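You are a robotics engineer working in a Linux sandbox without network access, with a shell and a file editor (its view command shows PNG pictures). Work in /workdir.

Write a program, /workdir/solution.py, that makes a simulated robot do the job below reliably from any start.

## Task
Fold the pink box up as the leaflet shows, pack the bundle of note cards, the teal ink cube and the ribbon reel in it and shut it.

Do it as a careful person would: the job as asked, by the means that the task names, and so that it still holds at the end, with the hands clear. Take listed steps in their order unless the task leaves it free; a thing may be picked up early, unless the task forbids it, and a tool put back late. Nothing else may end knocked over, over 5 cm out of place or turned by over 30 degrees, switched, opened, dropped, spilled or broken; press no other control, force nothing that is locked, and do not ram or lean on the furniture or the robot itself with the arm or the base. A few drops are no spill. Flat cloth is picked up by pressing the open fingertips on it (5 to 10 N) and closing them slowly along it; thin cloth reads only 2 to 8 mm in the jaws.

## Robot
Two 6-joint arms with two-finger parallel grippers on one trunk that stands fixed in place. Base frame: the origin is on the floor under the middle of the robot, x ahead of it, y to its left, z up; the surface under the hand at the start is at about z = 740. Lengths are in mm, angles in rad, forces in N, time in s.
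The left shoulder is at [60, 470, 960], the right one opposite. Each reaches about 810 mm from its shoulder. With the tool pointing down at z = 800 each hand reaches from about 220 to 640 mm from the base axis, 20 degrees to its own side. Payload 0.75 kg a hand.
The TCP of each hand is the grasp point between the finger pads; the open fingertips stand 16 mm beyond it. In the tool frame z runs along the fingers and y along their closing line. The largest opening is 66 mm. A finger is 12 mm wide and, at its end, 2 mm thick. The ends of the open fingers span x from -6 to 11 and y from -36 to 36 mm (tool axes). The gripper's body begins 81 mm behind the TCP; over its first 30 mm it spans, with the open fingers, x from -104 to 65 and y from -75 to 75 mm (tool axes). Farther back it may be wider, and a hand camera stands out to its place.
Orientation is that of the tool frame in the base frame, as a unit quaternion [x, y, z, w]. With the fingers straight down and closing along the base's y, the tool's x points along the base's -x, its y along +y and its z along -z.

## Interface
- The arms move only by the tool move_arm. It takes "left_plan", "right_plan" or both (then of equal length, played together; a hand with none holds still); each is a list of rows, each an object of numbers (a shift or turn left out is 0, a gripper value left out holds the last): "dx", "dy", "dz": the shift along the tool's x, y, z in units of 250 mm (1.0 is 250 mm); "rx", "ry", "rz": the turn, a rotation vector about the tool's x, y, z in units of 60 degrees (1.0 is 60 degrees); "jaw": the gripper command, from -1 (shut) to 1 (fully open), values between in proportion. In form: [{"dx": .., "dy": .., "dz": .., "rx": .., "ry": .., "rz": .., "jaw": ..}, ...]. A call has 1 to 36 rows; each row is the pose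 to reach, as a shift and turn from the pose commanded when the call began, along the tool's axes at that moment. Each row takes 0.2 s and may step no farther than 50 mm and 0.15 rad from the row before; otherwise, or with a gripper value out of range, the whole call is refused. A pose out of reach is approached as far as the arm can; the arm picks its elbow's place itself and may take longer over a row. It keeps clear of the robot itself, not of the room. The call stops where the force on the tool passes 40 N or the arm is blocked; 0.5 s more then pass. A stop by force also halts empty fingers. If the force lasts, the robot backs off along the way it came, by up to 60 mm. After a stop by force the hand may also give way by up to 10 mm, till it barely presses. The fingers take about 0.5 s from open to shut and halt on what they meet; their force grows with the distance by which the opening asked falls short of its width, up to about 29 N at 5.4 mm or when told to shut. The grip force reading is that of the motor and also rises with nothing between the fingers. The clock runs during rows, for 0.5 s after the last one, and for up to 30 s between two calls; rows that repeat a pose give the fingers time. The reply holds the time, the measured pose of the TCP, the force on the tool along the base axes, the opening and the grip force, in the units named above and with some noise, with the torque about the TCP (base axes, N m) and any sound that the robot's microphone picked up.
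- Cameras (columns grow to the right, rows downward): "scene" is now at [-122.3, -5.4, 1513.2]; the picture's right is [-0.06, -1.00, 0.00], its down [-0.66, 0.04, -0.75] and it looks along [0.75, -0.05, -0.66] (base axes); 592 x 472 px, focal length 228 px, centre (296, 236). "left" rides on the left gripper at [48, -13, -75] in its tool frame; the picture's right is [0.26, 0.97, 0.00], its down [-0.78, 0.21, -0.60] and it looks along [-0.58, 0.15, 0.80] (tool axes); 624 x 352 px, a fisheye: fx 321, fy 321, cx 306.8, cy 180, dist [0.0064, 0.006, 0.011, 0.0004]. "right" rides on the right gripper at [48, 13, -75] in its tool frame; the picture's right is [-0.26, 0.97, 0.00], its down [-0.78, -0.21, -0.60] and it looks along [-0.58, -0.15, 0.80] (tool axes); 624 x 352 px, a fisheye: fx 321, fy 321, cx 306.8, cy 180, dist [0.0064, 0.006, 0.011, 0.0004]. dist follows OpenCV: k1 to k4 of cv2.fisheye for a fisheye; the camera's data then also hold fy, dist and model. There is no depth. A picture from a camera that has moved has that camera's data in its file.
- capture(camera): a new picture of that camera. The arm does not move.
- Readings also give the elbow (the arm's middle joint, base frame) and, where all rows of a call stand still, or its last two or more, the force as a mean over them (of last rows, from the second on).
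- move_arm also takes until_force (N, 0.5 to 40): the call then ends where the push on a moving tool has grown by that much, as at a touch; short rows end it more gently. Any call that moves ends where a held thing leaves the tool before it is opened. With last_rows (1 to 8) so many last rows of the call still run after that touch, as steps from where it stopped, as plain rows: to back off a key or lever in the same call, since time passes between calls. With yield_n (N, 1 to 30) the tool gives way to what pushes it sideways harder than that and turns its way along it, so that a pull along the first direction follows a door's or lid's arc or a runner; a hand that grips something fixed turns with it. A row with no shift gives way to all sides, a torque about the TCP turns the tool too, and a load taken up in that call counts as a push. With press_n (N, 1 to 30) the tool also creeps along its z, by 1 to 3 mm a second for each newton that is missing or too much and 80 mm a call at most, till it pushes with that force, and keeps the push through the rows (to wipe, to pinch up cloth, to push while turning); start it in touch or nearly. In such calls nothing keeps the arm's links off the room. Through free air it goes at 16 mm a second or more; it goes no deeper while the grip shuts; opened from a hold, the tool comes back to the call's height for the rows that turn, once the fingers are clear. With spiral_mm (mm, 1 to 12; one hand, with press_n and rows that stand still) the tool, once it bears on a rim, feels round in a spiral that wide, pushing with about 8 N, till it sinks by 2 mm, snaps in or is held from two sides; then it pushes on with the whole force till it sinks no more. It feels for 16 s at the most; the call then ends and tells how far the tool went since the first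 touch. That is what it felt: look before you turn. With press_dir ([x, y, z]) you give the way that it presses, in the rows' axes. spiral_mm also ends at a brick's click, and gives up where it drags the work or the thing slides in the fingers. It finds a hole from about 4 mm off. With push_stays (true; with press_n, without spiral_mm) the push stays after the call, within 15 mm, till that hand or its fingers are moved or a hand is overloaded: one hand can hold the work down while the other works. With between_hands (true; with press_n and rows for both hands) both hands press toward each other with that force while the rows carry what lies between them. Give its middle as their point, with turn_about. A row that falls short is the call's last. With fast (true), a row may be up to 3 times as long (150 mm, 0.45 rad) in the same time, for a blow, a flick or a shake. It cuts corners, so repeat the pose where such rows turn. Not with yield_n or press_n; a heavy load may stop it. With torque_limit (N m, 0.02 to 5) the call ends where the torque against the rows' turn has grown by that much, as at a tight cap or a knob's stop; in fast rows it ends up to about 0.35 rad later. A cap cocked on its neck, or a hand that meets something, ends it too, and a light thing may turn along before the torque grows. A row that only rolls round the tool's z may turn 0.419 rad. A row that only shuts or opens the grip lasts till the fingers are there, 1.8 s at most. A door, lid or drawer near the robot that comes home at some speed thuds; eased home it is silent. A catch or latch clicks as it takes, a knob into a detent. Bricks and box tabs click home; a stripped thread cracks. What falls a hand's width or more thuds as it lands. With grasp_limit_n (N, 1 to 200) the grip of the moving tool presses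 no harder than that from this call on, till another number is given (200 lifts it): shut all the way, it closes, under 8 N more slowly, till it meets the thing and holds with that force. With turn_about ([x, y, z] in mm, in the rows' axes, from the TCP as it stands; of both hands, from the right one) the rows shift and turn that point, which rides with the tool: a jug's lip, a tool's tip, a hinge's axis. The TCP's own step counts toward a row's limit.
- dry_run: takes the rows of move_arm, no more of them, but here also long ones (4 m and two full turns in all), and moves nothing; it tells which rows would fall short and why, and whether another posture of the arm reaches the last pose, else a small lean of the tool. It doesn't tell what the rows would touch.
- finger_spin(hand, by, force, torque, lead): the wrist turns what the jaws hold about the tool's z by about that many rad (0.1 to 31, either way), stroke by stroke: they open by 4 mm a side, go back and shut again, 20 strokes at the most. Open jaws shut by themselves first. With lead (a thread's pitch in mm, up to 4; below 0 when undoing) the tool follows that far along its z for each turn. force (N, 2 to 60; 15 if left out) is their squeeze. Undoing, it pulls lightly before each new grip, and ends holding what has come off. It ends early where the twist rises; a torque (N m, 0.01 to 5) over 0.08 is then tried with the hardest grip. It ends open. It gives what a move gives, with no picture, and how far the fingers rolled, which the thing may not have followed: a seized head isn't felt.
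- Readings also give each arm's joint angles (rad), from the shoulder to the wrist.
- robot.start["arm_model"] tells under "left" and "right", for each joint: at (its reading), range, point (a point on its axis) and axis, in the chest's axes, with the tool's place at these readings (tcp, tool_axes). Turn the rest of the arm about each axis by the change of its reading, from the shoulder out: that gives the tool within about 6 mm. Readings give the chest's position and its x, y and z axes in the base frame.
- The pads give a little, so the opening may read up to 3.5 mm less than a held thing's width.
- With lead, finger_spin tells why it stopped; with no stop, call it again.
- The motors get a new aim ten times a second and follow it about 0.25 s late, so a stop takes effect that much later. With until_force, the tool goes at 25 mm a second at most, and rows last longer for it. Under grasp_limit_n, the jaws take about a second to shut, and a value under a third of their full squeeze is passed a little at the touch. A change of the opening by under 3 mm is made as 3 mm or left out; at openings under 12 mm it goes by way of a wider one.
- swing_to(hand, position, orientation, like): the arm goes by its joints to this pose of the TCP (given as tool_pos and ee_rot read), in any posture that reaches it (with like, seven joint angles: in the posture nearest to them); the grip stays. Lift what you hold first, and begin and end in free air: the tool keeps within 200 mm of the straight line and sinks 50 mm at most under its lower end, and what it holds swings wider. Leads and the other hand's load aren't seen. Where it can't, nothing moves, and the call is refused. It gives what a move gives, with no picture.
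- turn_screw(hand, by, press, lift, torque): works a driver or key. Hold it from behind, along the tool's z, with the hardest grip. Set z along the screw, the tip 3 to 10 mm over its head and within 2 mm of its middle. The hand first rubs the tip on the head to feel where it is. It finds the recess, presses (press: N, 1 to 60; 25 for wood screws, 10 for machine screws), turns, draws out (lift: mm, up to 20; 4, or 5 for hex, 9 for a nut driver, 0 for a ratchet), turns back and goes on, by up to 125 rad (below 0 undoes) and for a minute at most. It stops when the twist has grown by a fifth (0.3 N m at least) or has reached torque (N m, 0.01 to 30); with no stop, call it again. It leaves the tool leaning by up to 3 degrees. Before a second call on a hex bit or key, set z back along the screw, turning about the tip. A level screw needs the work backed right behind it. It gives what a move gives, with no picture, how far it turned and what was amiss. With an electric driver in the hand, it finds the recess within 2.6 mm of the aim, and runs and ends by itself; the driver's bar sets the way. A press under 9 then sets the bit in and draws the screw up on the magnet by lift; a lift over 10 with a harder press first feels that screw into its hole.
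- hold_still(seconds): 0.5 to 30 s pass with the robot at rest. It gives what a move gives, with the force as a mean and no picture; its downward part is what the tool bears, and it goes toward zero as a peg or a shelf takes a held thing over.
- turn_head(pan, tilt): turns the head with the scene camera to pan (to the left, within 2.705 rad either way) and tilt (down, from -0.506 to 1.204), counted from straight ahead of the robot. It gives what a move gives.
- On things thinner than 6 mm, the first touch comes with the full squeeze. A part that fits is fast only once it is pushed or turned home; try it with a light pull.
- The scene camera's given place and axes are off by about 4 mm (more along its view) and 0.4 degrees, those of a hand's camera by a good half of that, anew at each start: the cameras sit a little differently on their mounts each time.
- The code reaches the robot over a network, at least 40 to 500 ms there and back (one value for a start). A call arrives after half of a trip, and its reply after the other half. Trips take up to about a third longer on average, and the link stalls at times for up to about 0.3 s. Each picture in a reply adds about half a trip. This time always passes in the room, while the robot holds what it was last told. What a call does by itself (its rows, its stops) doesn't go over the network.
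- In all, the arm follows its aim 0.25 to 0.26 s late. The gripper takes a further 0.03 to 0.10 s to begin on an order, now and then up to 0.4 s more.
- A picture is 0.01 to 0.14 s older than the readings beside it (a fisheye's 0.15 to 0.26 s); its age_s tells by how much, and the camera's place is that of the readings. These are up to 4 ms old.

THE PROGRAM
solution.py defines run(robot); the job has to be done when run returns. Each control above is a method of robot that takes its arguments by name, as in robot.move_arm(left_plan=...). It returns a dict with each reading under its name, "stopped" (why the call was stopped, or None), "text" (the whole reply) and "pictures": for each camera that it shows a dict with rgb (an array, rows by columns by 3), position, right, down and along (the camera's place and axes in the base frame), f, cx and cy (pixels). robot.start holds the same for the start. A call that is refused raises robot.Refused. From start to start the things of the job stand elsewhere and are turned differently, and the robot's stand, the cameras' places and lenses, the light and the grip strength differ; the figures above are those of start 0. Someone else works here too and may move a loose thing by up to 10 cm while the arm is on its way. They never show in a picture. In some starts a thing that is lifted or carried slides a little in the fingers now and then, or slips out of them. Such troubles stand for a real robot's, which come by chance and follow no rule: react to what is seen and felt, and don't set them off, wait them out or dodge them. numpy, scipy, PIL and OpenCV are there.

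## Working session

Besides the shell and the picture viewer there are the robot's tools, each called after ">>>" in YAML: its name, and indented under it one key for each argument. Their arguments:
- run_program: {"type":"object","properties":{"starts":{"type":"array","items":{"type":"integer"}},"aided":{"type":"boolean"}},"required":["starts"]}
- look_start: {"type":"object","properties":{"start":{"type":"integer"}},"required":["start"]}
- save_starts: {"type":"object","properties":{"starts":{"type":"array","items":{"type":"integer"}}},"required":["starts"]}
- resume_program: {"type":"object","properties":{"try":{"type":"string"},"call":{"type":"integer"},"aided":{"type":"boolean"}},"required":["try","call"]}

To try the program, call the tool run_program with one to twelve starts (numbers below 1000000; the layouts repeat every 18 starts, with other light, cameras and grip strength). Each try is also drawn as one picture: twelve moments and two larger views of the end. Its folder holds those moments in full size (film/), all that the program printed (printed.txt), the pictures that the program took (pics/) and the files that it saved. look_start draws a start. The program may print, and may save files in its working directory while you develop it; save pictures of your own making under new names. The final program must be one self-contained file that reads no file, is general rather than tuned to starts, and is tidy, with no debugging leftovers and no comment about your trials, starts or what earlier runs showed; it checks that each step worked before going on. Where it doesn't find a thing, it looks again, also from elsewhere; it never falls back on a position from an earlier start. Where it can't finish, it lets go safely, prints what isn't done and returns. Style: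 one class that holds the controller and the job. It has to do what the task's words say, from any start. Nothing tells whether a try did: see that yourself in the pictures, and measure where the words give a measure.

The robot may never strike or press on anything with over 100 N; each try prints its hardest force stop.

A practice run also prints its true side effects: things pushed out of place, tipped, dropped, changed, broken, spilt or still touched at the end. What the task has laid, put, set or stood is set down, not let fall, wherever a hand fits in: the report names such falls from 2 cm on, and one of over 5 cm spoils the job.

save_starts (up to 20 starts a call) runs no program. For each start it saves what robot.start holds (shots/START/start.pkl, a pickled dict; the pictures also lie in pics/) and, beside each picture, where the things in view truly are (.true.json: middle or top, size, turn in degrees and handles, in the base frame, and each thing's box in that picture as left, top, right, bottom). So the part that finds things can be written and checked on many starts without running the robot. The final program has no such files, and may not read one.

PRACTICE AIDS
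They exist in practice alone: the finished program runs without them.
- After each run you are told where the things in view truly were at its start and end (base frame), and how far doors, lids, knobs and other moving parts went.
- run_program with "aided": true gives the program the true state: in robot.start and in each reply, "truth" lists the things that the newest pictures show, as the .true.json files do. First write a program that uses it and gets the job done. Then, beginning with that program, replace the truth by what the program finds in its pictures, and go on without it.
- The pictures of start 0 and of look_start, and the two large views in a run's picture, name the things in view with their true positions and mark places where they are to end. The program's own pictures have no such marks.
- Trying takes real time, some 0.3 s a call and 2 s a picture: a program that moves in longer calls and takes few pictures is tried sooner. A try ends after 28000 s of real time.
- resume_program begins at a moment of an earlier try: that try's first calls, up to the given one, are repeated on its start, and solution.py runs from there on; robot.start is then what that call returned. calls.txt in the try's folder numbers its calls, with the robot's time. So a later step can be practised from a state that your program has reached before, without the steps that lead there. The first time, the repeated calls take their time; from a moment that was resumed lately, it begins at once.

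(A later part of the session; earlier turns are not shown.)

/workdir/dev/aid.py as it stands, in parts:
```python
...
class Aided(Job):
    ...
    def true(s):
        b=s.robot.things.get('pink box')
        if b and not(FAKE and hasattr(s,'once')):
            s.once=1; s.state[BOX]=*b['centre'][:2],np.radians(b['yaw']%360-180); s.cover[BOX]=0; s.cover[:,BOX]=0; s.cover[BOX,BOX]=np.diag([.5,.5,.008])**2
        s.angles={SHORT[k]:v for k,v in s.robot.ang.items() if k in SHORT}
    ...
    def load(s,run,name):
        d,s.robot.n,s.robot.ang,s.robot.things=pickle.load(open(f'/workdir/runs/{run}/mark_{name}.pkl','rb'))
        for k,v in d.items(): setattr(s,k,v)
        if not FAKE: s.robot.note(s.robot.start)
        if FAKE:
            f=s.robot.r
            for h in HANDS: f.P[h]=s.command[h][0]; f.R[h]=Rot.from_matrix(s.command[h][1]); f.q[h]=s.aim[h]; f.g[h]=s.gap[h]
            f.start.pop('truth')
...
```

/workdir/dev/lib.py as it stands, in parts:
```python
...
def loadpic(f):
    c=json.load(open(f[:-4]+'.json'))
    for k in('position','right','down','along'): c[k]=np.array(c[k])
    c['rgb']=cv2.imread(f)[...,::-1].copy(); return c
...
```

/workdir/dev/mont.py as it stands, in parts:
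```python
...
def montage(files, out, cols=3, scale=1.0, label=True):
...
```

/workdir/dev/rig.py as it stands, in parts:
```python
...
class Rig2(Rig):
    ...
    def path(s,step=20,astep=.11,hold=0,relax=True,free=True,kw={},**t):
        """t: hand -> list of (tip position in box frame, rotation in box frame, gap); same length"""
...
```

```bash
cd /workdir && cat dev/steps.py && cat dev/aid.py && cat solution.py
```

```text
from core import *

VIEWS = {
    RIGHT: [((0, -200, 130), tool(0, 0, -90)), ((0, -280, 70), tool(-20, 0, 0)), ((60, -100, 70), tool(0, 0, 0)),
            ((0, -150, 130), tool(0, 0, 90)), ((-90, 100, 70), tool(20, 0, 90)), ((60, 100, 90), tool(20, 0, -90))],
    LEFT: [((0, 150, 130), tool(-25, 8, -75)), ((-70, 240, 70), tool(8, 0, 0)), ((0, 160, 130), tool(-14, 5, 90)),
           ((-20, 30, 70), tool(-35, 14, 75)), ((-20, 70, 70), tool(-30, 12, 0))]}
PARK = {LEFT: ((-50, 330, 200), tool(0, 0, -60)), RIGHT: ((0, -300, 200), tool(0, 0, -60))}


def other(hand):
    return LEFT if hand == RIGHT else RIGHT


class Job(Packer):
    def park(self, hand):
        self.travel(hand, *PARK[hand], over=110)

    def calibrate(self):
        for hand in HANDS:
            self.park(hand)
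        for hand in (RIGHT, LEFT):
            for view in VIEWS[hand]:
                self.travel(hand, *view, OPEN, over=60)
                self.look(hand)
            self.park(hand)

    def hold(self, hand, u, v, axes, force=17):
        self.finger[hand] = 0
        self.true()
        self.travel(hand, (u, v, 80), axes, 0)
        z = self.land(hand, u, v, CARD)
        self.go(hand, ((u, v, z), None, None, (0, 0, -force)))

    def drag(self, x, y, yaw):
        spots = {LEFT: np.array((0, 150, CARD)), RIGHT: np.array((0, -200, CARD))}
        self.move(left=[((0, 150, 110), tool(-25, 8, -75))], right=[((0, -200, 130), tool(0, 0, -90))], step=40, dwell=2)
        for hand in HANDS:
            self.look(hand)
        for hand in HANDS:
            self.go(hand, (None, None, 0))
            spots[hand][2] = self.land(hand, *spots[hand][:2], CARD)
        origin, box = self.box_frame()
        routes = {}
        for hand, spot in spots.items():
            end = ((x, y, TABLE) + turn('z', yaw) @ spot - origin) @ box
            way = (end - spot) / (np.linalg.norm(end - spot) + 2)
            routes[hand] = [(None, None, None, (0, 0, -7)), (end, None, None, 3 * way + (0, 0, -7))]
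        self.move(**routes, step=8)
        self.state[BOX] = x, y, np.radians(yaw)
        for hand in HANDS:
            self.rise(hand, 110)
        self.true()

    def insist(self, hand, most=6):
        """Makes up for the distance by which the tip has stayed behind its aim."""
        aim = self.tip_pose(hand, self.aim[hand], self.gap[hand])[0]
        self.go(hand, (aim + np.clip(aim - self.tip(hand), -most, most),), step=3)

    def outer(self, hand, axes, way):
        """Makes the finger that lies towards way the working one."""
        self.finger[hand] = 1 if axes[:, 1] @ way > 0 else -1

    def lift(self, hand, edge, inward, axes, lever=53.5, stages=((42, 13), (62, 9))):
        holder = other(hand)
        inward, up = np.array([*inward, 0.]), np.array([0, 0, 1.])
        self.outer(hand, axes, -inward)
        over = 80
        for top, force in stages:
            self.true()
            start = np.array([*edge, 0.])
            self.travel(hand, start - 12 * inward + 25 * up, axes, OPEN, over)
            over = 15
            start[2] = self.land(hand, *(start - 9 * inward)[:2], force=3)
            self.go(holder, (None, None, None, (4 - force) * inward - 22 * up))
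            self.go(hand, (start + 2 * inward, None, None, 4 * inward - 2 * up), (None, None, None, force * inward - up), step=3)
            legs = []
            for a in np.linspace(0, top, 9)[1:]:
                c, s = cos_sin(a)
                push = np.interp(a, (40, 60), (force, 3))
                legs.append((start + (lever - (lever - 2 - a / 20) * c) * inward + lever * s * up, None, None, push * c * inward + up))
            self.go(hand, *legs, step=2)
            self.say('  up', hand, holder)
            self.wait(3)
            self.go(holder, (None, None, None, -17 * up))
            self.go(hand, (start - 12 * inward + self.tip(hand)[2] * up, None, None, FREE), step=6)
            self.say('off')

    def side(self, su, hand, v, lean):
        self.true()
        axes = tool(lean, -su * 6, -90)
        self.outer(hand, axes, (su, 0, 0))
        rest = self.angles.get(('side', su), 30)
        self.travel(hand, (su * 152, v, max(4, 53.5 * cos_sin(rest)[1] - 14)), axes, OPEN)
        legs = []
        for a in [*range(int(rest), 131, 10), 136, 141, 146, 151, 156]:
            c, s = cos_sin(a)
            if a < 90:
                legs.append(((su * (91.5 + 53.5 * c + 1.5 * s), v, max(4, 53.5 * s - 14)), None, None, (-su * 3, 0, 0)))
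            else:
                legs.append(((su * (91.5 + 41 * c + 1.5 * s), v, 1.5 + 41 * s - 1.5 * c), None, None, (-su * 5 * s, 0, 5 * c)))
            if a > 135:
                self.go(hand, *legs, step=6); legs = []
                self.say('  over', hand)
        self.wait(6)
        self.say('held', hand)
        self.go(hand, ((su * 70, v, 50), None, None, FREE), ((su * 100, v, 62),), ((su * 110, v, 85),))
        self.say('side')

    def ear(self, su, sv):
        self.true()
        self.finger[RIGHT] = 0
        roll0 = 90 * -su * sv

        def pose(side, swing, lean, height=24):
            rotation, shift = fold({('side', su): side, ('ear', su, sv): swing})['ear', su, sv]
            tip = rotation @ (su * (91.5 + height), sv * 116, 0) + shift
            upright = turn('y', -su * (side - 90))
            return tip, upright @ turn('z', su * sv * swing) @ tool(lean, 0, roll0)

        lean = 20 if sv > 0 else 0
        tip, axes = pose(88, self.angles.get(('ear', su, sv), -10), lean)
        self.travel(RIGHT, tip + (0, 0, 60), axes, 40)
        self.go(RIGHT, (tip,), step=10)
        self.grip(RIGHT, 3, 5)
        self.go(RIGHT, *[pose(88, a, lean * max(0, 1 - a / 75)) for a in range(0, 151, 15)])
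        self.say('   ', RIGHT)
        self.wait(6)
        self.go(RIGHT, *[pose(88, a, 0) for a in (130, 110, 90)])
        self.grip(RIGHT, 24)
        self.rise(RIGHT, 90)
        self.say('ear')

    def shift(self, x, y):
        """Takes the box by its near side and slides it to a new place, square to the robot."""
        self.true()
        self.finger[RIGHT] = 0
        tip, axes = np.array([-93, -10, 26.]), tool(0, 3, -90)
        self.travel(RIGHT, tip + (-3, 0, 55), axes, 36)
        self.go(RIGHT, (tip + (-3, 0, 0),), (tip,), step=10)
        self.grip(RIGHT, 3, 12)
        origin, box = self.box_frame()
        self.go(RIGHT, (((x, y, TABLE) + tip - origin) @ box, box.T @ axes), step=10, dwell=2)
        self.grip(RIGHT, 24)
        self.state[BOX] = x, y, 0
        self.rise(RIGHT, 80)
        self.say('shifted')

    def height(self, name, point):
        """How far a point of a panel has come up off the table."""
        rotation, shift = fold(self.angles)[name]
        return (rotation @ (*point, 0) + shift)[2] - CARD / 2

    def stroke(self, hand, edge, inward, lever, axes, course):
        """Pushes a fingertip against a flat panel's edge and takes it up; course has rows of angle, depth and push."""
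        holder = other(hand)
        inward, up = np.array([*inward, 0.]), np.array([0, 0, 1.])
        angles, depths, forces = np.array(course, float).T
        self.outer(hand, axes, -inward)
        start = np.array([*edge, 0.])
        self.travel(hand, start - 12 * inward + 25 * up, axes, OPEN, 80 if self.tip(hand)[2] > 70 else 15)
        start[2] = self.land(hand, *(start - 9 * inward)[:2], force=3)
        self.go(holder, (None, None, None, min(0, 4 - forces[0]) * inward - 22 * up))
        self.go(hand, (start + depths[0] * inward, None, None, 3 * inward - 3 * up), step=3)
        self.go(hand, (None, None, None, forces[0] * inward - 2 * up))

        def leg(a):
            c, s = cos_sin(a)
            radius = lever - np.interp(a, angles, depths)
            push = np.interp(a, angles, forces) * inward + min(lever * s / 4 - 1, 1) * up
            return start + (lever - radius * c) * inward + radius * s * up, None, None, push

        first = np.degrees(2 / lever)
        for part in ((first,), (2 * first,), np.linspace(3 * first, angles[-1], 12)):
            self.go(hand, *map(leg, part), step=3 if angles[-1] < 50 else 7)
        self.say('  up', hand)
        self.wait(3)
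        self.go(holder, (None, None, None, -17 * up))
        self.go(hand, (start - 12 * inward + self.tip(hand)[2] * up, None, None, FREE), step=10)
        self.say('off')

    def front(self):
        self.hold(RIGHT, 0, -10, tool(22, 0, -90), 20)
        for _ in range(6):
            self.true()
            gap = self.height('inner', (0, 194))
            if self.angles['front'] > 30:
                break
            course = ((0, 1, 8), (13, 4, 7), (24, 5, 6)) if gap < 3 else ((0, 9, 3), (30, 15, 2), (85, 20, 2))
            self.stroke(LEFT, (-10, 194), (0, -1), 112.4, tool(-22 if gap < 3 else -32, 10, 0), course)
        else:
            raise Trouble('not lifted')
        self.park(LEFT)
        self.shift(350, -90)
        self.hold(RIGHT, 20, -25, tool(22, -8, -90), 20)

    def roll(self):
        self.true()
        u = -35
        axes = tool(-18, 20, 0)
        self.outer(LEFT, axes, (0, -1, 0))
        rest = self.angles['front']

        def arc(a, centre, radius):
            c, s = cos_sin(a)
            return (u, centre[0] + radius * c + 3 * s, centre[1] + radius * s - 2 * c)

        self.travel(LEFT, np.add(arc(rest, (81.6, 1.5), 100), (0, 20, 0)), axes, 58, over=130)
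        self.go(LEFT, *[(arc(a, (81.6, 1.5), 100), None, None, (0, -2, 0)) for a in np.linspace(rest, 90, 5)], step=8)
        self.say('upright', LEFT, RIGHT)
        axes = tool(-3, 20, 0)
        self.go(LEFT, *[(arc(a, (80, 56), 40), axes, None, (0, -2, -1)) for a in (105, 120, 135, 150)], step=6)
        self.say('over', LEFT)
        self.go(LEFT, *[((u, v, z), None, gap, (0, 1, -3)) for v, z, gap in ((46, 70, 52), (50, 60, 46), (52, 52, 40), (53, 44, 35))], step=4)
        self.say('down', LEFT)
        self.mark('half')
        self.seat()

    def seat(self):
        u = -35
        self.clicks = 0
        self.go(LEFT, ((u, 51, 32),), ((u, 51, 20),), ((u, 52, 10),), step=4)
        self.say('low', LEFT)
        self.go(LEFT, *[((u, v, z), tool(lean, 20, 0), gap, (0, 0, -1))
                        for v, z, gap, lean in ((56, 10, 30, -2), (61, 11, 24, 0), (66, 12, 18, 2), (70, 13, 14, 3))], step=4)
        self.say('closed', LEFT)
        self.finger[LEFT] = 0
        for lean in (6, 8, 10):
            self.grip(LEFT, 9, 20)
            self.go(LEFT, ((u, 78.5, 15), tool(3, 20, 0), None, (0, 0, -.1)), step=4)
            self.say('clamp', LEFT)
            self.grip(LEFT, 9, 8)
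            for z, force in ((13, 5), (9, 10), (6, 15)):
                self.go(LEFT, ((u, 79.5, z), tool(lean, 20, 0), None, (0, 0, -force)), step=2)
                self.say('  push', LEFT)
            self.go(LEFT, (None, None, None, FREE))
            if self.clicks >= 2:
                break
        self.grip(LEFT, 24)
        self.rise(LEFT, 80)
        self.say('seated', LEFT)

    def steady(self):
        """The left hand keeps the tray down by its front wall."""
        self.true()
        self.finger[LEFT] = 0
        self.travel(LEFT, (0, 78, 80), tool(-35, 15, 0), 0)
        z = self.land(LEFT, 0, 78, 57)
        self.go(LEFT, ((0, 78, z), None, None, (0, 0, -20)))

    def back(self):
        self.true()
        axes = tool(14, 0, 0)
        self.outer(RIGHT, axes, (0, -1, 0))
        self.travel(RIGHT, (0, -345, 25), axes, OPEN)
        low = self.land(RIGHT, 0, -342, force=3)
        self.go(RIGHT, ((0, -331, low), None, None, (0, 3, -2)), step=3)
        self.say('touch', RIGHT)

        def leg(a):
            c, s = cos_sin(a)
            radius = 251.4 - np.interp(a, (0, 3, 10, 30, 60), (2, 5, 14, 26, 32))
            return (0, -81.6 - radius * c, low + radius * s), None, None, (0, np.interp(a, (5, 30), (4, 1)), 0)

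        for part in ((1, 2, 3), (5, 7, 10), (15, 20, 30), range(40, 101, 10)):
            self.go(RIGHT, *map(leg, part), step=3 if part[0] < 10 else 10)
            self.say('  up', RIGHT)
        self.wait(6)
        self.go(RIGHT, *[leg(a)[:3] + (FREE,) for a in range(90, 39, -10)])
        self.go(RIGHT, ((0, -300, 170),))
        self.say('back', RIGHT)

    def wing(self, su, top=155, lean=25):
        self.true()
        self.finger[RIGHT] = 0
        base = {name: self.angles[name] for name in ('back', 'lid')}

        def pose(swing, out=0):
            rotation, shift = fold({**base, ('wing', su): swing})['wing', su]
            c, s = cos_sin(np.interp(swing, (70, 140), (0, lean)))
            z = rotation @ (-su * s, c, 0)
            y = -su * rotation[:, 2]
            return rotation @ (su * 122, -254, 0) + shift - out * z, np.array([np.cross(y, z), y, z]).T

        self.travel(RIGHT, *pose(0, 50), 40, over=self.height('flap', (0, -333)) + 25)
        self.go(RIGHT, pose(0), step=10)
        self.say('at', RIGHT)
        self.grip(RIGHT, 3, 16)
        for part in (np.linspace(10, 90, 9), np.linspace(100, 130, 4), np.linspace(135, top, 4)):
            self.go(RIGHT, *map(pose, part))
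            self.say('   ', RIGHT)
        self.wait(6)
        self.go(RIGHT, *map(pose, (140, 120, 100, 90)))
        self.grip(RIGHT, 20)
        self.go(RIGHT, pose(90, 100))
        self.say('wing')

    def place(self, name, point, **angles):
        rotation, shift = fold(angles)[name]
        return rotation @ point + shift

    def flap(self):
        self.true()
        self.finger[RIGHT] = 0
        back, lid = self.angles['back'], self.angles['lid']

        def pose(swing, out=0):
            share = np.interp(swing, (0, 105), (1, 28 / (back + lid)))
            rotation, shift = fold({'back': back * share, 'lid': lid * share, 'flap': swing})['flap']
            y, z = rotation[:, 2], rotation[:, 1]
            return rotation @ (0, -311 - out, 0) + shift, np.array([np.cross(y, z), y, z]).T @ turn('z', 0)

        self.travel(RIGHT, *pose(0, 60), 40, over=self.height('flap', (0, -333)) + 25)
        self.go(RIGHT, pose(0), step=10)
        self.grip(RIGHT, 3, 16)
        self.go(RIGHT, *map(pose, np.linspace(10, 105, 10)))
        self.say('flap', RIGHT)
        self.wait(5)
        self.go(RIGHT, *map(pose, (90, 75, 60)))
        self.grip(RIGHT, 40)
        self.go(RIGHT, pose(60, 70))
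        self.say('flap')

    def upright(self):
        """Pushes the lid up from behind, then the back wall against the ears."""
        self.true()
        axes = tool(50)
        self.outer(RIGHT, axes, (0, 1, 0))
        _, v, z = self.place('lid', (0, -288.5, -3), **{name: self.angles[name] for name in ('back', 'lid')})
        self.travel(RIGHT, (0, v - 25, z - 30), axes, 0, over=self.height('flap', (0, -333)) + 25)
        radius, first = np.hypot(v + 95, z - 25) - 28, np.degrees(np.arctan2(z - 25, -v - 95))
        self.go(RIGHT, *[((0, -95 - radius * c, 25 + radius * s),) for c, s in map(cos_sin, np.linspace(first - 8, 84, 6))], step=12)
        self.say('  lid up', RIGHT)
        self.go(RIGHT, ((0, -110, 60),), ((0, -108, 42),), step=12)
        self.say('  low', RIGHT)
        self.go(RIGHT, ((0, -86, 42), None, None, (0, 2, 0)), step=5)
        self.wait(5)
        self.say('  wall up', RIGHT)

    def close(self):
        def fork(lean):
            c, s = cos_sin(lean)
            return (0, -85.5 + OPEN * c, 40 + OPEN * s), tool(lean), OPEN

        self.upright()
        for v, z, gap in ((-85, 58, 18), (-79, 69, 33), (-66, 79, 47), (-51, 86, 58)):
            self.go(RIGHT, ((0, v, z), None, gap, (0, 1, 0)), step=4)
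            self.say('  over', RIGHT)
        self.go(RIGHT, fork(45), step=3)
        self.say('  fork', RIGHT)
        self.mark('fork')
        self.tuck()

    def tuck(self):
        def on_flap(opening, flap):
            return self.place('flap', (0, -320, -1.5), back=88, lid=92 - opening, flap=flap)

        axes = tool(-13, 18, 0)
        self.go(LEFT, (None, None, None, FREE), ((0, 90, 70),), ((0, 130, 130),), ((0, 120, 200), axes, OPEN))
        self.outer(LEFT, axes, (0, 1, 0))
        self.go(LEFT, (on_flap(54, 58),))
        self.say('  above', LEFT)
        for opening, flap in ((46, 58), (38, 61), (31, 68), (27, 82), (25, 93), (24, 102)):
            self.go(LEFT, (on_flap(opening, flap),), step=5)
            self.say('  sweep', LEFT)
        for v, z in ((66, 72), (66, 61)):
            self.go(LEFT, ((0, v, z),), step=4)
            self.say('  down', LEFT)
        self.go(LEFT, ((0, 80, 61), tool(-8, 20, 0)), ((0, 100, 59), tool(-2, 22, 0), None, (0, 0, -3)), step=4)
        self.say('  flat', LEFT)
        self.go(LEFT, ((0, 110, 54), None, None, (0, 0, -12)), step=4)
        self.say('  press', LEFT)
        self.wait(6)
        self.rise(RIGHT, 130)
        self.rise(LEFT, 130)
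        self.say('shut')
import pickle,collections
from steps import *
import lib
np.set_printoptions(precision=1,suppress=True,linewidth=200)
SHORT=dict(ls=('side',1),rs=('side',-1),lfe=('ear',1,1),rfe=('ear',-1,1),lbe=('ear',1,-1),rbe=('ear',-1,-1),fw='front',wt='rim',iw='inner',bw='back',l='lid',lf='flap',llw=('wing',1),rlw=('wing',-1))
FAKE=[]
class Tap:
    def __init__(s,robot):
        s.r=robot; s.start=dict(robot.start); s.n=0; s.ang={}; s.things={}; s.log=[]; s.Refused=robot.Refused; s.note(robot.start)
        if 'arm_model' not in s.start: s.start['arm_model']=pickle.load(open('/workdir/shots/0/start.pkl','rb'))['arm_model']
    def note(s,o):
        if 'truth' in o:
            T=lib.truth(o); s.things.update(T); s.ang.update({''.join(w[0] for w in k.split()):v['now'] for k,v in T.items() if 'now' in v})
            if 'lid' in T and 'back wall' not in T and 'pink box' in T:
                b=T['pink box']; p=(np.array(T['lid']['centre'])-(*b['centre'][:2],740))@turn('z',b['yaw']-180); a=np.radians(np.arange(0,100,.5)); l=np.radians(s.ang['l'])
                s.ang['bw']=np.degrees(a[np.hypot(-81.6-53.2*np.cos(a)-76.85*np.cos(a+l)-p[1],1.5+53.2*np.sin(a)+76.85*np.sin(a+l)-p[2]).argmin()])
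    def __getattr__(s,name):
        def call(**k):
            o=getattr(s.r,name)(**k); s.n+=1; s.note(o)
            if name!='capture':
                for l in o['text'].split('\n'):
                    if not l.startswith(('left_','right_','chest','head','t:','right joints','left joints','stops so')): print('  !!',s.n,l[:150])
            return o
        return call
class Aided(Job):
    KEEP='state cover angles command gap finger push lead aim reading'.split()
    told={}
    def __init__(s,robot):
        super().__init__(Tap(robot)); s.true()
    def true(s):
        b=s.robot.things.get('pink box')
        if b and not(FAKE and hasattr(s,'once')):
            s.once=1; s.state[BOX]=*b['centre'][:2],np.radians(b['yaw']%360-180); s.cover[BOX]=0; s.cover[:,BOX]=0; s.cover[BOX,BOX]=np.diag([.5,.5,.008])**2
        s.angles={SHORT[k]:v for k,v in s.robot.ang.items() if k in SHORT}
    def look(s,h,*a,**k):
        if FAKE: return True
        cam=s.picture(h); s.true(); ok=s.fit(cam)
        if not ok: print('look',h,ok,s.info)
        return ok
    def land(s,h,u,v,height=0,force=5):
        if FAKE: s.go(h,((u,v,height+10),)); s.go(h,((u,v,height),None,None,(0,0,-force))); s.info=0; return height
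        z=super().land(h,u,v,height,force); print(f'[land {h[0]} {s.info}]',end=' '); return z
    def say(s,tag,*hs):
        b=s.robot.things['pink box']; B=s.box_frame()[1]; I=lambda a:' '.join(f'{x:.0f}' for x in a)
        print(tag,*[f"| {h[0]} {I(s.tip(h))} e {I(s.tip(h)-s.tip_pose(h,s.aim[h],s.gap[h])[0])} F {I(s.reading[h+'_wrist_force']@B)} g{s.reading[h+'_finger_gap']:.1f}" for h in hs],'|',I(b['centre']),int(b['yaw']%360-180),f"t{b['tilt']}"*(b['tilt']>0),' '.join(f'{k}={v:.0f}' for k,v in s.robot.ang.items() if abs(v-s.told.get(k,0))>.9)); s.told.update({k:v for k,v in s.robot.ang.items() if abs(v-s.told.get(k,0))>.9})
    def mark(s,name):
        if FAKE and name in FAKE: return
        d={k:getattr(s,k) for k in s.KEEP}; d['reading']={k:v for k,v in s.reading.items() if k!='pictures'}
        pickle.dump((d,s.robot.n,s.robot.ang,s.robot.things),open(f'{"/tmp/" if FAKE else ""}mark_{name}.pkl','wb')); print('MARK',name,s.robot.n)
    def load(s,run,name):
        d,s.robot.n,s.robot.ang,s.robot.things=pickle.load(open(f'/workdir/runs/{run}/mark_{name}.pkl','rb'))
        for k,v in d.items(): setattr(s,k,v)
        if not FAKE: s.robot.note(s.robot.start)
        if FAKE:
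            f=s.robot.r
            for h in HANDS: f.P[h]=s.command[h][0]; f.R[h]=Rot.from_matrix(s.command[h][1]); f.q[h]=s.aim[h]; f.g[h]=s.gap[h]
            f.start.pop('truth')
    def snap(s,*names):
        if not FAKE:
            for n in names: s.robot.capture(camera=n)
            s.wait(.5)
import sys; sys.path.insert(0,'/workdir/dev')
from aid import *
L,R=HANDS
def run(robot):
    g=Aided(robot); g.load('075_start5','flap')
    g.snap('scene')
    g.close(); g.wait(10); g.snap('scene'); g.say('end')
```

```bash
cd /workdir && cat dev/lib.py dev/fk.py dev/fake.py dev/body.py dev/mont.py; cat /tmp/g.py; ls shots/0 shots/0/pics; cat shots/0/pics/000_scene.true.json | head -c 5000
```

```text
import numpy as np, cv2, pickle, json
from scipy.spatial.transform import Rotation as Rot, Slerp
np.set_printoptions(precision=1, suppress=True, linewidth=200)
H=('left','right')
DOWN=Rot.from_quat([0,1,0,0])
def Rx(a): return Rot.from_euler('x',a,degrees=True)
def Ry(a): return Rot.from_euler('y',a,degrees=True)
def Rz(a): return Rot.from_euler('z',a,degrees=True)
def project(cam,X):
    X=np.asarray(X,float)-cam['position']
    x,y,z=X@np.array(cam['right']),X@np.array(cam['down']),X@np.array(cam['along'])
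    if cam.get('model')=='fisheye':
        r=np.hypot(x,y)+1e-9; t=np.arctan2(r,z); k=cam['dist']; t2=t*t
        s=t*(1+t2*(k[0]+t2*(k[1]+t2*(k[2]+t2*k[3]))))/r
        return np.stack([cam['cx']+cam['f']*x*s,cam['cy']+cam['fy']*y*s],-1)
    return np.stack([cam['cx']+cam['f']*x/z,cam['cy']+cam['f']*y/z],-1)
def rays(cam,uv):
    uv=np.asarray(uv,float)
    x=(uv[...,0]-cam['cx'])/cam['f']; y=(uv[...,1]-cam['cy'])/cam.get('fy',cam['f'])
    if cam.get('model')=='fisheye':
        d=np.hypot(x,y)+1e-9; t=d.copy(); k=cam['dist']
        for _ in range(8):
            t2=t*t; t=d/(1+t2*(k[0]+t2*(k[1]+t2*(k[2]+t2*k[3]))))
        s=np.sin(t)/d; x,y,z=x*s,y*s,np.cos(t)
    else: z=np.ones_like(x)
    return x[...,None]*np.array(cam['right'])+y[...,None]*np.array(cam['down'])+z[...,None]*np.array(cam['along'])
def loadpic(f):
    c=json.load(open(f[:-4]+'.json'))
    for k in('position','right','down','along'): c[k]=np.array(c[k])
    c['rgb']=cv2.imread(f)[...,::-1].copy(); return c
class Rig:
    def __init__(s,robot):
        s.r=robot; s.o=robot.start; s.log=[]
        s.P={h:np.array(s.o[h+'_tool_pos']) for h in H}
        s.R={h:Rot.from_quat(s.o[h+'_ee_rot']) for h in H}
        s.J={h:1. for h in H}
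    def rec(s,o,tag=''):
        s.o=o
        s.log.append(dict(tag=tag,o={k:v for k,v in o.items()},P=dict(s.P),R={h:s.R[h].as_quat() for h in H}))
    def save(s): pickle.dump(s.log,open('log.pkl','wb'))
    def pos(s,h): return np.array(s.o[h+'_tool_pos'])
    def rot(s,h): return Rot.from_quat(s.o[h+'_ee_rot'])
    def rows(s,plans,**kw):
        """plans: hand -> list of (p,R,gap or None)"""
        n=len(next(iter(plans.values())))
        for a in range(0,n,36):
            args={}
            for h,pl in plans.items():
                rr=[]
                for p,R,g in pl[a:a+36]:
                    d=s.R[h].inv().apply(p-s.P[h])/250; w=(s.R[h].inv()*R).as_rotvec()/np.radians(60)
                    row=dict(zip(('dx','dy','dz','rx','ry','rz'),map(float,np.r_[d,w])))
                    if g is not None: row['jaw']=float(np.clip(g/33-1,-1,1))
                    rr.append(row)
                args[h+'_plan']=rr
            o=s.r.move_arm(**args,**kw)
            for h,pl in plans.items(): s.P[h],s.R[h]=np.array(pl[a:a+36][-1][0],float),pl[a:a+36][-1][1]
            s.rec(o,'move')
            if o['stopped']: print('STOPPED',o['stopped']); break
        return o
    def go(s,step=30,astep=0.12,hold=0,kw={},**t):
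        """t: hand=(p,R,gap)"""
        n=1; T={}
        for h,v in t.items():
            p,R,g=(list(v)+[None,None])[:3]
            p=s.P[h] if p is None else np.array(p,float); R=s.R[h] if R is None else R
            w=(s.R[h].inv()*R).as_rotvec(); T[h]=(p,w,g)
            n=max(n,int(np.ceil(max(np.linalg.norm(p-s.P[h])/step,np.linalg.norm(w)/astep))))
        plans={h:[(s.P[h]+(p-s.P[h])*min(1,k/n),s.R[h]*Rot.from_rotvec(w*min(1,k/n)),g) for k in range(1,n+1+hold)] for h,(p,w,g) in T.items()}
        return s.rows(plans,**kw)
    def cap(s,c):
        o=s.r.capture(camera=c)
        s.log.append(dict(tag='cap',o=o,P=dict(s.P),R={h:s.R[h].as_quat() for h in H}))
        return o
    def state(s,h):
        o=s.o
        return f"{h} cmd {s.P[h]} err {s.pos(h)-s.P[h]} rerr {np.degrees((s.rot(h)*s.R[h].inv()).as_rotvec())} F {np.array(o[h+'_wrist_force'])} gap {o[h+'_finger_gap']}"
def truth(o):
    return {t['name'].replace('pink box ',''):t for t in o['truth']}
def angles(o):
    T=truth(o)
    b=T.get('pink box')
    return (f"box {b['centre']} {b['yaw']} t{b['tilt']} " if b else '')+' '.join(f"{''.join(w[0] for w in k.split())}={v['now']:.0f}" for k,v in T.items() if 'now' in v)

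class Kin:
    IDX=[0,1,3,4,5,6]
    def __init__(s,m,chest):
        i=s.IDX
        s.at=np.array(m['at'])[i]; s.rng=np.array(m['range'])[i]; s.pt=np.array(m['point'])[i]+chest
        s.ax=np.array(m['axis'])[i]; s.ax/=np.linalg.norm(s.ax,axis=1)[:,None]
        s.tcp=np.array(m['tcp'])+chest; s.R0=Rot.from_matrix(np.array(m['tool_axes']).T).as_matrix()
    def chain(s,q):
        R=np.eye(3); t=np.zeros(3); pts=[];axs=[]
        for k in range(6):
            a=R@s.ax[k]; p=R@s.pt[k]+t; pts.append(p);axs.append(a)
            M=cv2.Rodrigues(a*(q[k]-s.at[k]))[0]; R=M@R; t=M@(t-p)+p
        return R@s.tcp+t,R@s.R0,np.array(pts),np.array(axs)
    def jac(s,q):
        p,R,pts,axs=s.chain(q)
        return p,R,np.vstack([np.cross(axs,p-pts).T,axs.T])
    def ik(s,p,R,q):
        q=np.array(q,float); R=R.as_matrix(); w=np.array([1,1,1,200,200,200.])
        for _ in range(60):
            p0,R0,J=s.jac(q); e=np.r_[p-p0,cv2.Rodrigues(R@R0.T)[0].ravel()]*w; J=J*w[:,None]
            if np.linalg.norm(e)<.05: break
            d=np.linalg.solve(J.T@J+25*np.eye(6),J.T@e); d*=min(1,.3/np.abs(d).max())
            q=np.clip(q+d,s.rng[:,0],s.rng[:,1])
        return q,np.linalg.norm(e)
def kins(start): return {h:Kin(start['arm_model'][h],np.array(start['chest position'])) for h in H}
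def joints(o,h): return np.array(o[h+'_joint angles'])[Kin.IDX]
def frame(z,y):
    z=np.array(z,float); z/=np.linalg.norm(z); y=np.array(y,float); y-=z*(y@z); y/=np.linalg.norm(y)
    return Rot.from_matrix(np.array([np.cross(y,z),y,z]).T)
import sys,runpy,io,contextlib,traceback; sys.path.insert(0,'/workdir/dev')
from fake import Fake,H
import aid,body,core; aid.FAKE.append(1)
for a in (core.GIVE,core.SAG,core.PLAY,core.LOAD_PLAY): a[:]=0
class F(Fake):
    worst={}
    def row(s):
        C={h:body.cloud(h,s.K[h].chain(s.q[h]),s.g[h]) for h in H}; d=body.dist(C['left'],C['right'])
        st=[x for x in traceback.extract_stack() if 'solution' in x.filename or 'steps' in x.filename]; key=tuple(f'{x.name}:{x.lineno}' for x in st)
        if d[0]<LIM and d<s.worst.get(key,(99,)): s.worst[key]=d
        for h in H:
            z=C[h][0][:,2]-740; z[C[h][1]=='finger']=99; k=z.argmin()
            if z[k]<20 and z[k]<s.worst.get((h,),(99,))[0]: s.worst[(h,)]=(z[k],'low',str(C[h][1][k]))
LIM=float(sys.argv[2]) if len(sys.argv)>2 else 25
f=F(int(sys.argv[1]))
with contextlib.redirect_stdout(io.StringIO()):
    try: runpy.run_path('/workdir/solution.py')['run'](f)
    except aid.Trouble as e: print([(x.name,x.lineno) for x in traceback.extract_tb(e.__traceback__) if 'solution' in x.filename or 'steps' in x.filename],e,file=sys.stderr)
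for k,v in f.worst.items(): print(*k,round(v[0]),*v[1:])
print('fake done',f.calls,'calls',round(f.t),'s')
"""Kinematic stand-in: checks reach and row limits of a script without the simulator."""
import sys,runpy,os,io,contextlib; sys.path.insert(0,'/workdir/dev')
from lib import *
class Fake:
    class Refused(Exception): pass
    def __init__(s,n,log=None):
        s.start=pickle.load(open(f'/workdir/shots/{n%18}/start.pkl','rb'))
        s.start['truth']=json.load(open(f'/workdir/shots/{n%18}/pics/000_scene.true.json'))['things']
        s.K=kins(s.start); s.q={h:joints(s.start,h) for h in H}; s.t=0;s.calls=0
        s.P={h:np.array(s.start[h+'_tool_pos'])+[0,0,5] for h in H}; s.R={h:DOWN for h in H}; s.g={h:66 for h in H}
    def reply(s):
        o=dict(s.start); o['text']='t: 0'; o['t']=s.t; s.calls+=1
        for h in H:
            s.q[h],e=s.K[h].ik(s.P[h],s.R[h],s.q[h])
            o[h+'_tool_pos']=list(s.P[h]); o[h+'_ee_rot']=list(s.R[h].as_quat()); o[h+'_joint angles']=list(np.insert(s.q[h],2,0)); o[h+'_finger_gap']=s.g[h]
        return o
    def row(s): pass
    def move_arm(s,**k):
        tr={}
        for h in H:
            rows=k.get(h+'_plan')
            if not rows: continue
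            assert len(rows)<=36; P0,R0=s.P[h],s.R[h]
            for r in rows:
                p=P0+R0.apply([r[a]*250 for a in('dx','dy','dz')]); R=R0*Rot.from_rotvec([r[a]*np.radians(60) for a in('rx','ry','rz')])
                assert np.linalg.norm(p-s.P[h])<=50 and (s.R[h].inv()*R).magnitude()<=.15,(h,p-s.P[h],(s.R[h].inv()*R).magnitude())
                s.P[h],s.R[h]=p,R; s.q[h],e=s.K[h].ik(p,R,s.q[h])
                if e>1: print('SHORT',h,p,e,file=sys.stderr)
                if 'jaw' in r: s.g[h]=(r['jaw']+1)*33
                tr.setdefault(h,[]).append((s.q[h],s.g[h]))
            n=len(rows)
        for i in sorted({*range(0,n,2),n-1}):
            for h in tr: s.q[h],s.g[h]=tr[h][i]
            s.row()
        s.t+=.2*n+.6; return s.reply()
    def capture(s,camera):
        o=s.reply(); o['pictures']={camera:s.start['pictures'][camera]}; return o
    def hold_still(s,seconds): return s.reply()
    def turn_head(s,**k): return s.reply()
if __name__=='__main__':
    import rig; box0=rig.Rig2.box; rig.Rig2.look=lambda s,h:None; rig.Rig2.save=lambda s:None
    def land(s,h,u,v,R=None,g=None,z=0,N=6,top=12):
        s.to(h,(u,v,z+top),R,g,F=(0,0,0)); s.to(h,(u,v,z),F=(0,0,-N)); return 0
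    rig.Rig2.land=land; rig.Rig2.mark=lambda s,n:None; rig.Rig2.box=lambda s,o=None: None if hasattr(s,'bx') else box0(s,o); rig.FAKE.append(1)
    f=Fake(int(sys.argv[1]))
    with contextlib.redirect_stdout(io.StringIO()):
        try: runpy.run_path('/workdir/solution.py')['run'](f)
        except RuntimeError as e:
            import traceback; print([ (x.lineno) for x in traceback.extract_tb(e.__traceback__) if 'solution' in x.filename],e,file=sys.stderr)
    print('fake done',f.calls,'calls',round(f.t),'s')
import numpy as np
from scipy.spatial import cKDTree
def grid(x,y,z,d=10): return np.stack(np.meshgrid(*[np.linspace(a,b,max(2,int((b-a)/d)+1)) for a,b in (x,y,z)]),-1).reshape(-1,3)
def parts(hand,gap):
    f=[]
    for t in np.linspace(0,95,14):
        for s in (1,-1): f.append(grid((-2-.2*t,8+.21*t),sorted((s*gap/2,s*(gap/2+2+min(.4*t,32)))),(16-t,16-t),8))
    sy=13 if hand=='right' else -13
    return dict(finger=np.vstack(f),rail=grid((-35,35),(-75,75),(-115,-81)),bracket=grid((-104,-35),(-28,28),(-150,-81)),eye=grid((30,65),(sy-18,sy+18),(-105,-72)),wrist=grid((-32,32),(-32,32),(-235,-115),16))
def cloud(hand,chain,gap):
    p,R,pts,_=chain; d={k:v@R.T+p for k,v in parts(hand,gap).items()}
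    ring=grid((-25,25),(-25,25),(-25,25),25); d['fore']=np.vstack([pts[2]+(pts[4]-pts[2])*t+ring for t in np.linspace(0,1,10)])
    return np.vstack(list(d.values())),np.concatenate([[k]*len(v) for k,v in d.items()])
def dist(a,b):
    d,i=cKDTree(b[0]).query(a[0]); k=d.argmin(); return d[k],str(a[1][k]),str(b[1][i[k]])
import sys, cv2, numpy as np
def montage(files, out, cols=3, scale=1.0, label=True):
    ims=[]
    for f in files:
        im=cv2.imread(f) if isinstance(f,str) else f
        if scale!=1: im=cv2.resize(im,None,fx=scale,fy=scale,interpolation=cv2.INTER_CUBIC if scale>1 else cv2.INTER_AREA)
        im=im.copy()
        if label and isinstance(f,str): cv2.putText(im,f[-28:],(3,12),0,0.4,(0,255,255),1)
        ims.append(im)
    h=max(i.shape[0] for i in ims); w=max(i.shape[1] for i in ims)
    rows=(len(ims)+cols-1)//cols
    M=np.zeros((rows*h,cols*w,3),np.uint8)
    for k,i in enumerate(ims):
        M[k//cols*h:k//cols*h+i.shape[0],k%cols*w:k%cols*w+i.shape[1]]=i
    cv2.imwrite(out,M)
if __name__=='__main__':
    montage(sys.argv[4:],sys.argv[1],int(sys.argv[2]),float(sys.argv[3]))
import sys; sys.path.insert(0,'/workdir/dev')
from lib import *
import mont
ims=[]
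for n in range(18):
    cam=loadpic(f'shots/{n}/pics/000_scene.png'); T={t['name']:t for t in json.load(open(f'shots/{n}/pics/000_scene.true.json'))['things']}
    b=T['order board']; c=b['centre']
    print(n,c[:2],b['yaw'],[(k[:4],T[k]['centre'][:2],T[k]['yaw']) for k in ('bundle of note cards','teal ink cube','ribbon reel') if k in T])
    X,Y=np.meshgrid(np.arange(c[0]+220,c[0]-200,-1.5),np.arange(c[1]+160,c[1]-160,-1.5),indexing='ij')
    uv=project(cam,np.stack([X,Y,0*X+765],-1)).astype(np.float32)
    ims.append(cv2.remap(cam['rgb'][...,::-1],uv[...,0],uv[...,1],cv2.INTER_CUBIC))
mont.montage(ims,'dev/v/a.png',6)
shots/0:
pics
start.pkl

shots/0/pics:
000_left.json
000_left.png
000_left.true.json
000_right.json
000_right.png
000_right.true.json
000_scene.json
000_scene.png
000_scene.true.json
{"time_s": 0.0, "things": [{"name": "pink box", "centre": [361.0, -77.0, 741.0], "size": [183.0, 163.0, 3.0], "yaw": 179.0, "tilt": 0, "foot_top_z": [740.0, 743.0], "box": [285, 282, 332, 327]}, {"name": "bundle of note cards", "centre": [596.0, 139.0, 757.0], "size": [52.0, 80.0, 16.0], "yaw": -103.0, "tilt": 0, "foot_top_z": [749.0, 765.0], "box": [245, 250, 262, 266]}, {"name": "pink box inside", "top": [361.0, -78.0, 743.0], "size": [156.0, 126.0], "yaw": 179.0}, {"name": "teal ink cube", "centre": [506.0, 159.0, 757.0], "size": [34.0, 34.0, 17.0], "yaw": -103.0, "tilt": 0, "foot_top_z": [749.0, 766.0], "box": [242, 269, 253, 278]}, {"name": "ribbon reel", "centre": [432.0, 176.0, 757.0], "size": [46.0, 46.0, 16.0], "yaw": -103.0, "tilt": 0, "foot_top_z": [749.0, 765.0], "box": [235, 283, 248, 295]}, {"name": "folded yellow t-shirt", "centre": [431.0, 411.0, 792.0], "size": [189.0, 229.0, 21.0], "yaw": -90.0, "tilt": 0, "foot_top_z": [782.0, 802.0], "box": [145, 265, 208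, 315]}, {"name": "pink box front wall", "centre": [363.0, 32.0, 741.0], "moves": "turns", "axis": [1.0, -0.01, 0.0], "pivot": [362.0, 5.0, 741.0], "now": -0.0, "shut_open": [90.0, 0.0], "box": [271, 284, 286, 328]}, {"name": "pink box right side", "centre": [243.0, -75.0, 741.0], "moves": "turns", "axis": [0.01, 1.0, 0.0], "pivot": [270.0, -76.0, 741.0], "now": -0.0, "shut_open": [90.0, 0.0], "box": [287, 324, 334, 341]}, {"name": "folded yellow t-shirt", "centre": [437.0, 405.0, 771.0], "size": [189.0, 229.0, 21.0], "yaw": -89.0, "tilt": 0, "foot_top_z": [758.0, 783.0], "box": [150, 271, 210, 318]}, {"name": "pink box inner wall", "centre": [363.0, 91.0, 741.0], "handles": [[363.0, 109.0, 741.0]], "moves": "turns", "axis": [1.0, -0.01, 0.0], "pivot": [363.0, 65.0, 741.0], "now": -0.0, "shut_open": [90.0, 0.0], "box": [254, 285, 270, 327]}, {"name": "pink box wall top", "centre": [363.0, 61.0, 741.0], "moves": "turns", "axis": [1.0, -0.01, 0.0], "pivot": [363.0, 58.0, 741.0], "now": -0.0, "shut_open": [90.0, 0.0], "box": [269, 285, 272, 327]}, {"name": "order board", "centre": [520.0, 156.0, 744.0], "size": [100.0, 260.0, 9.0], "yaw": -103.0, "tilt": 0, "foot_top_z": [740.0, 749.0], "box": [226, 250, 268, 301]}, {"name": "pink box back wall", "centre": [360.0, -185.0, 741.0], "moves": "turns", "axis": [-1.0, 0.01, 0.0], "pivot": [360.0, -158.0, 741.0], "now": -0.0, "shut_open": [90.0, 0.0], "box": [324, 281, 347, 324]}, {"name": "pink box right front ear", "centre": [245.0, 32.0, 741.0], "handles": [[249.0, 55.0, 741.0]], "moves": "turns", "axis": [1.0, -0.01, 0.0], "pivot": [243.0, 3.0, 741.0], "now": -0.0, "shut_open": [90.0, 0.0], "box": [270, 327, 287, 342]}, {"name": "pink box left side", "centre": [479.0, -78.0, 741.0], "moves": "turns", "axis": [-0.01, -1.0, 0.0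], "pivot": [453.0, -78.0, 741.0], "now": -0.0, "shut_open": [90.0, 0.0], "box": [285, 272, 324, 284]}, {"name": "folded yellow t-shirt", "centre": [440.0, 409.0, 750.0], "size": [189.0, 229.0, 21.0], "yaw": -91.0, "tilt": 0, "foot_top_z": [738.0, 762.0], "box": [150, 274, 211, 320]}]}
```

```bash
cd /workdir && cat > /tmp/g.py <<'E'
import sys; sys.path.insert(0,'/workdir/dev')
from lib import *
import mont
ims=[]
for n in range(18):
    cam=loadpic(f'shots/{n}/pics/000_scene.png'); T={}
    for c in ('left','right','scene'):
        T.update({t['name']:t for t in json.load(open(f'shots/{n}/pics/000_{c}.true.json'))['things']})
    print(n,[(k[:4],T[k]['centre'][:2],T[k]['yaw']) for k in ('order board','bundle of note cards','teal ink cube','ribbon reel') if k in T], sorted({k for k in T if not k.startswith('pink') and k not in ('order board','bundle of note cards','teal ink cube','ribbon reel')}))
    im=cam['rgb'][...,::-1]
    ims.append(cv2.resize(im[190:400,130:450],None,fx=1.25,fy=1.25,interpolation=cv2.INTER_CUBIC))
mont.montage(ims,'dev/v/a.png',4)
E
python3 /tmp/g.py
```

```text
0 [('orde', [520.0, 156.0], -103.0), ('bund', [596.0, 139.0], -103.0), ('teal', [506.0, 159.0], -103.0), ('ribb', [432.0, 176.0], -103.0)] ['folded yellow t-shirt']
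1 [('bund', [412.0, 209.0], 92.0), ('teal', [504.0, 212.0], 92.0), ('ribb', [580.0, 215.0], 92.0)] []
2 [('orde', [414.0, 123.0], 89.0), ('bund', [336.0, 123.0], 89.0), ('teal', [428.0, 122.0], 89.0), ('ribb', [504.0, 122.0], 89.0)] []
3 [('orde', [514.0, 123.0], 70.0), ('bund', [440.0, 149.0], 70.0), ('teal', [527.0, 118.0], 70.0), ('ribb', [598.0, 92.0], 70.0)] ['folded yellow t-shirt']
4 [('orde', [425.0, 235.0], 105.0), ('bund', [350.0, 214.0], 105.0), ('teal', [439.0, 238.0], 105.0), ('ribb', [512.0, 258.0], 105.0)] ['folded yellow t-shirt']
5 [('orde', [383.0, 158.0], -86.0), ('bund', [460.0, 163.0], -86.0), ('teal', [369.0, 157.0], -86.0), ('ribb', [293.0, 151.0], -86.0)] ['folded yellow t-shirt']
6 [('bund', [551.0, 75.0], -119.0), ('teal', [471.0, 120.0], -119.0), ('ribb', [404.0, 157.0], -119.0)] []
7 [('bund', [556.0, 158.0], -77.0), ('teal', [467.0, 137.0], -77.0), ('ribb', [393.0, 119.0], -77.0)] []
8 [('orde', [411.0, 220.0], -92.0), ('bund', [489.0, 217.0], -92.0), ('teal', [397.0, 220.0], -92.0), ('ribb', [321.0, 222.0], -92.0)] ['folded yellow t-shirt']
9 [('orde', [415.0, 170.0], -89.0), ('bund', [493.0, 171.0], -89.0), ('teal', [401.0, 170.0], -89.0), ('ribb', [325.0, 169.0], -89.0)] ['folded yellow t-shirt']
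10 [('orde', [395.0, 78.0], -86.0), ('bund', [473.0, 83.0], -86.0), ('teal', [381.0, 77.0], -86.0), ('ribb', [305.0, 71.0], -86.0)] ['folded yellow t-shirt']
11 [('orde', [469.0, 181.0], -107.0), ('bund', [544.0, 159.0], -107.0), ('teal', [456.0, 185.0], -107.0), ('ribb', [383.0, 207.0], -107.0)] ['folded yellow t-shirt']
12 [('bund', [514.0, 237.0], -111.0), ('teal', [428.0, 270.0], -111.0), ('ribb', [357.0, 297.0], -111.0)] ['folded yellow t-shirt']
13 [('orde', [412.0, 187.0], 107.0), ('bund', [337.0, 164.0], 107.0), ('teal', [425.0, 191.0], 107.0), ('ribb', [498.0, 214.0], 107.0)] ['folded yellow t-shirt']
14 [('orde', [401.0, 141.0], -88.0), ('bund', [479.0, 143.0], -88.0), ('teal', [387.0, 140.0], -88.0), ('ribb', [311.0, 137.0], -88.0)] ['folded yellow t-shirt']
15 [('orde', [438.0, 103.0], -95.0), ('bund', [515.0, 97.0], -95.0), ('teal', [424.0, 105.0], -95.0), ('ribb', [348.0, 111.0], -95.0)] ['folded yellow t-shirt']
16 [('orde', [478.0, 127.0], -91.0), ('bund', [556.0, 126.0], -91.0), ('teal', [464.0, 127.0], -91.0), ('ribb', [388.0, 128.0], -91.0)] ['folded yellow t-shirt']
17 [('orde', [419.0, 133.0], -107.0), ('bund', [494.0, 110.0], -107.0), ('teal', [406.0, 137.0], -107.0), ('ribb', [333.0, 159.0], -107.0)] ['folded yellow t-shirt']
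```

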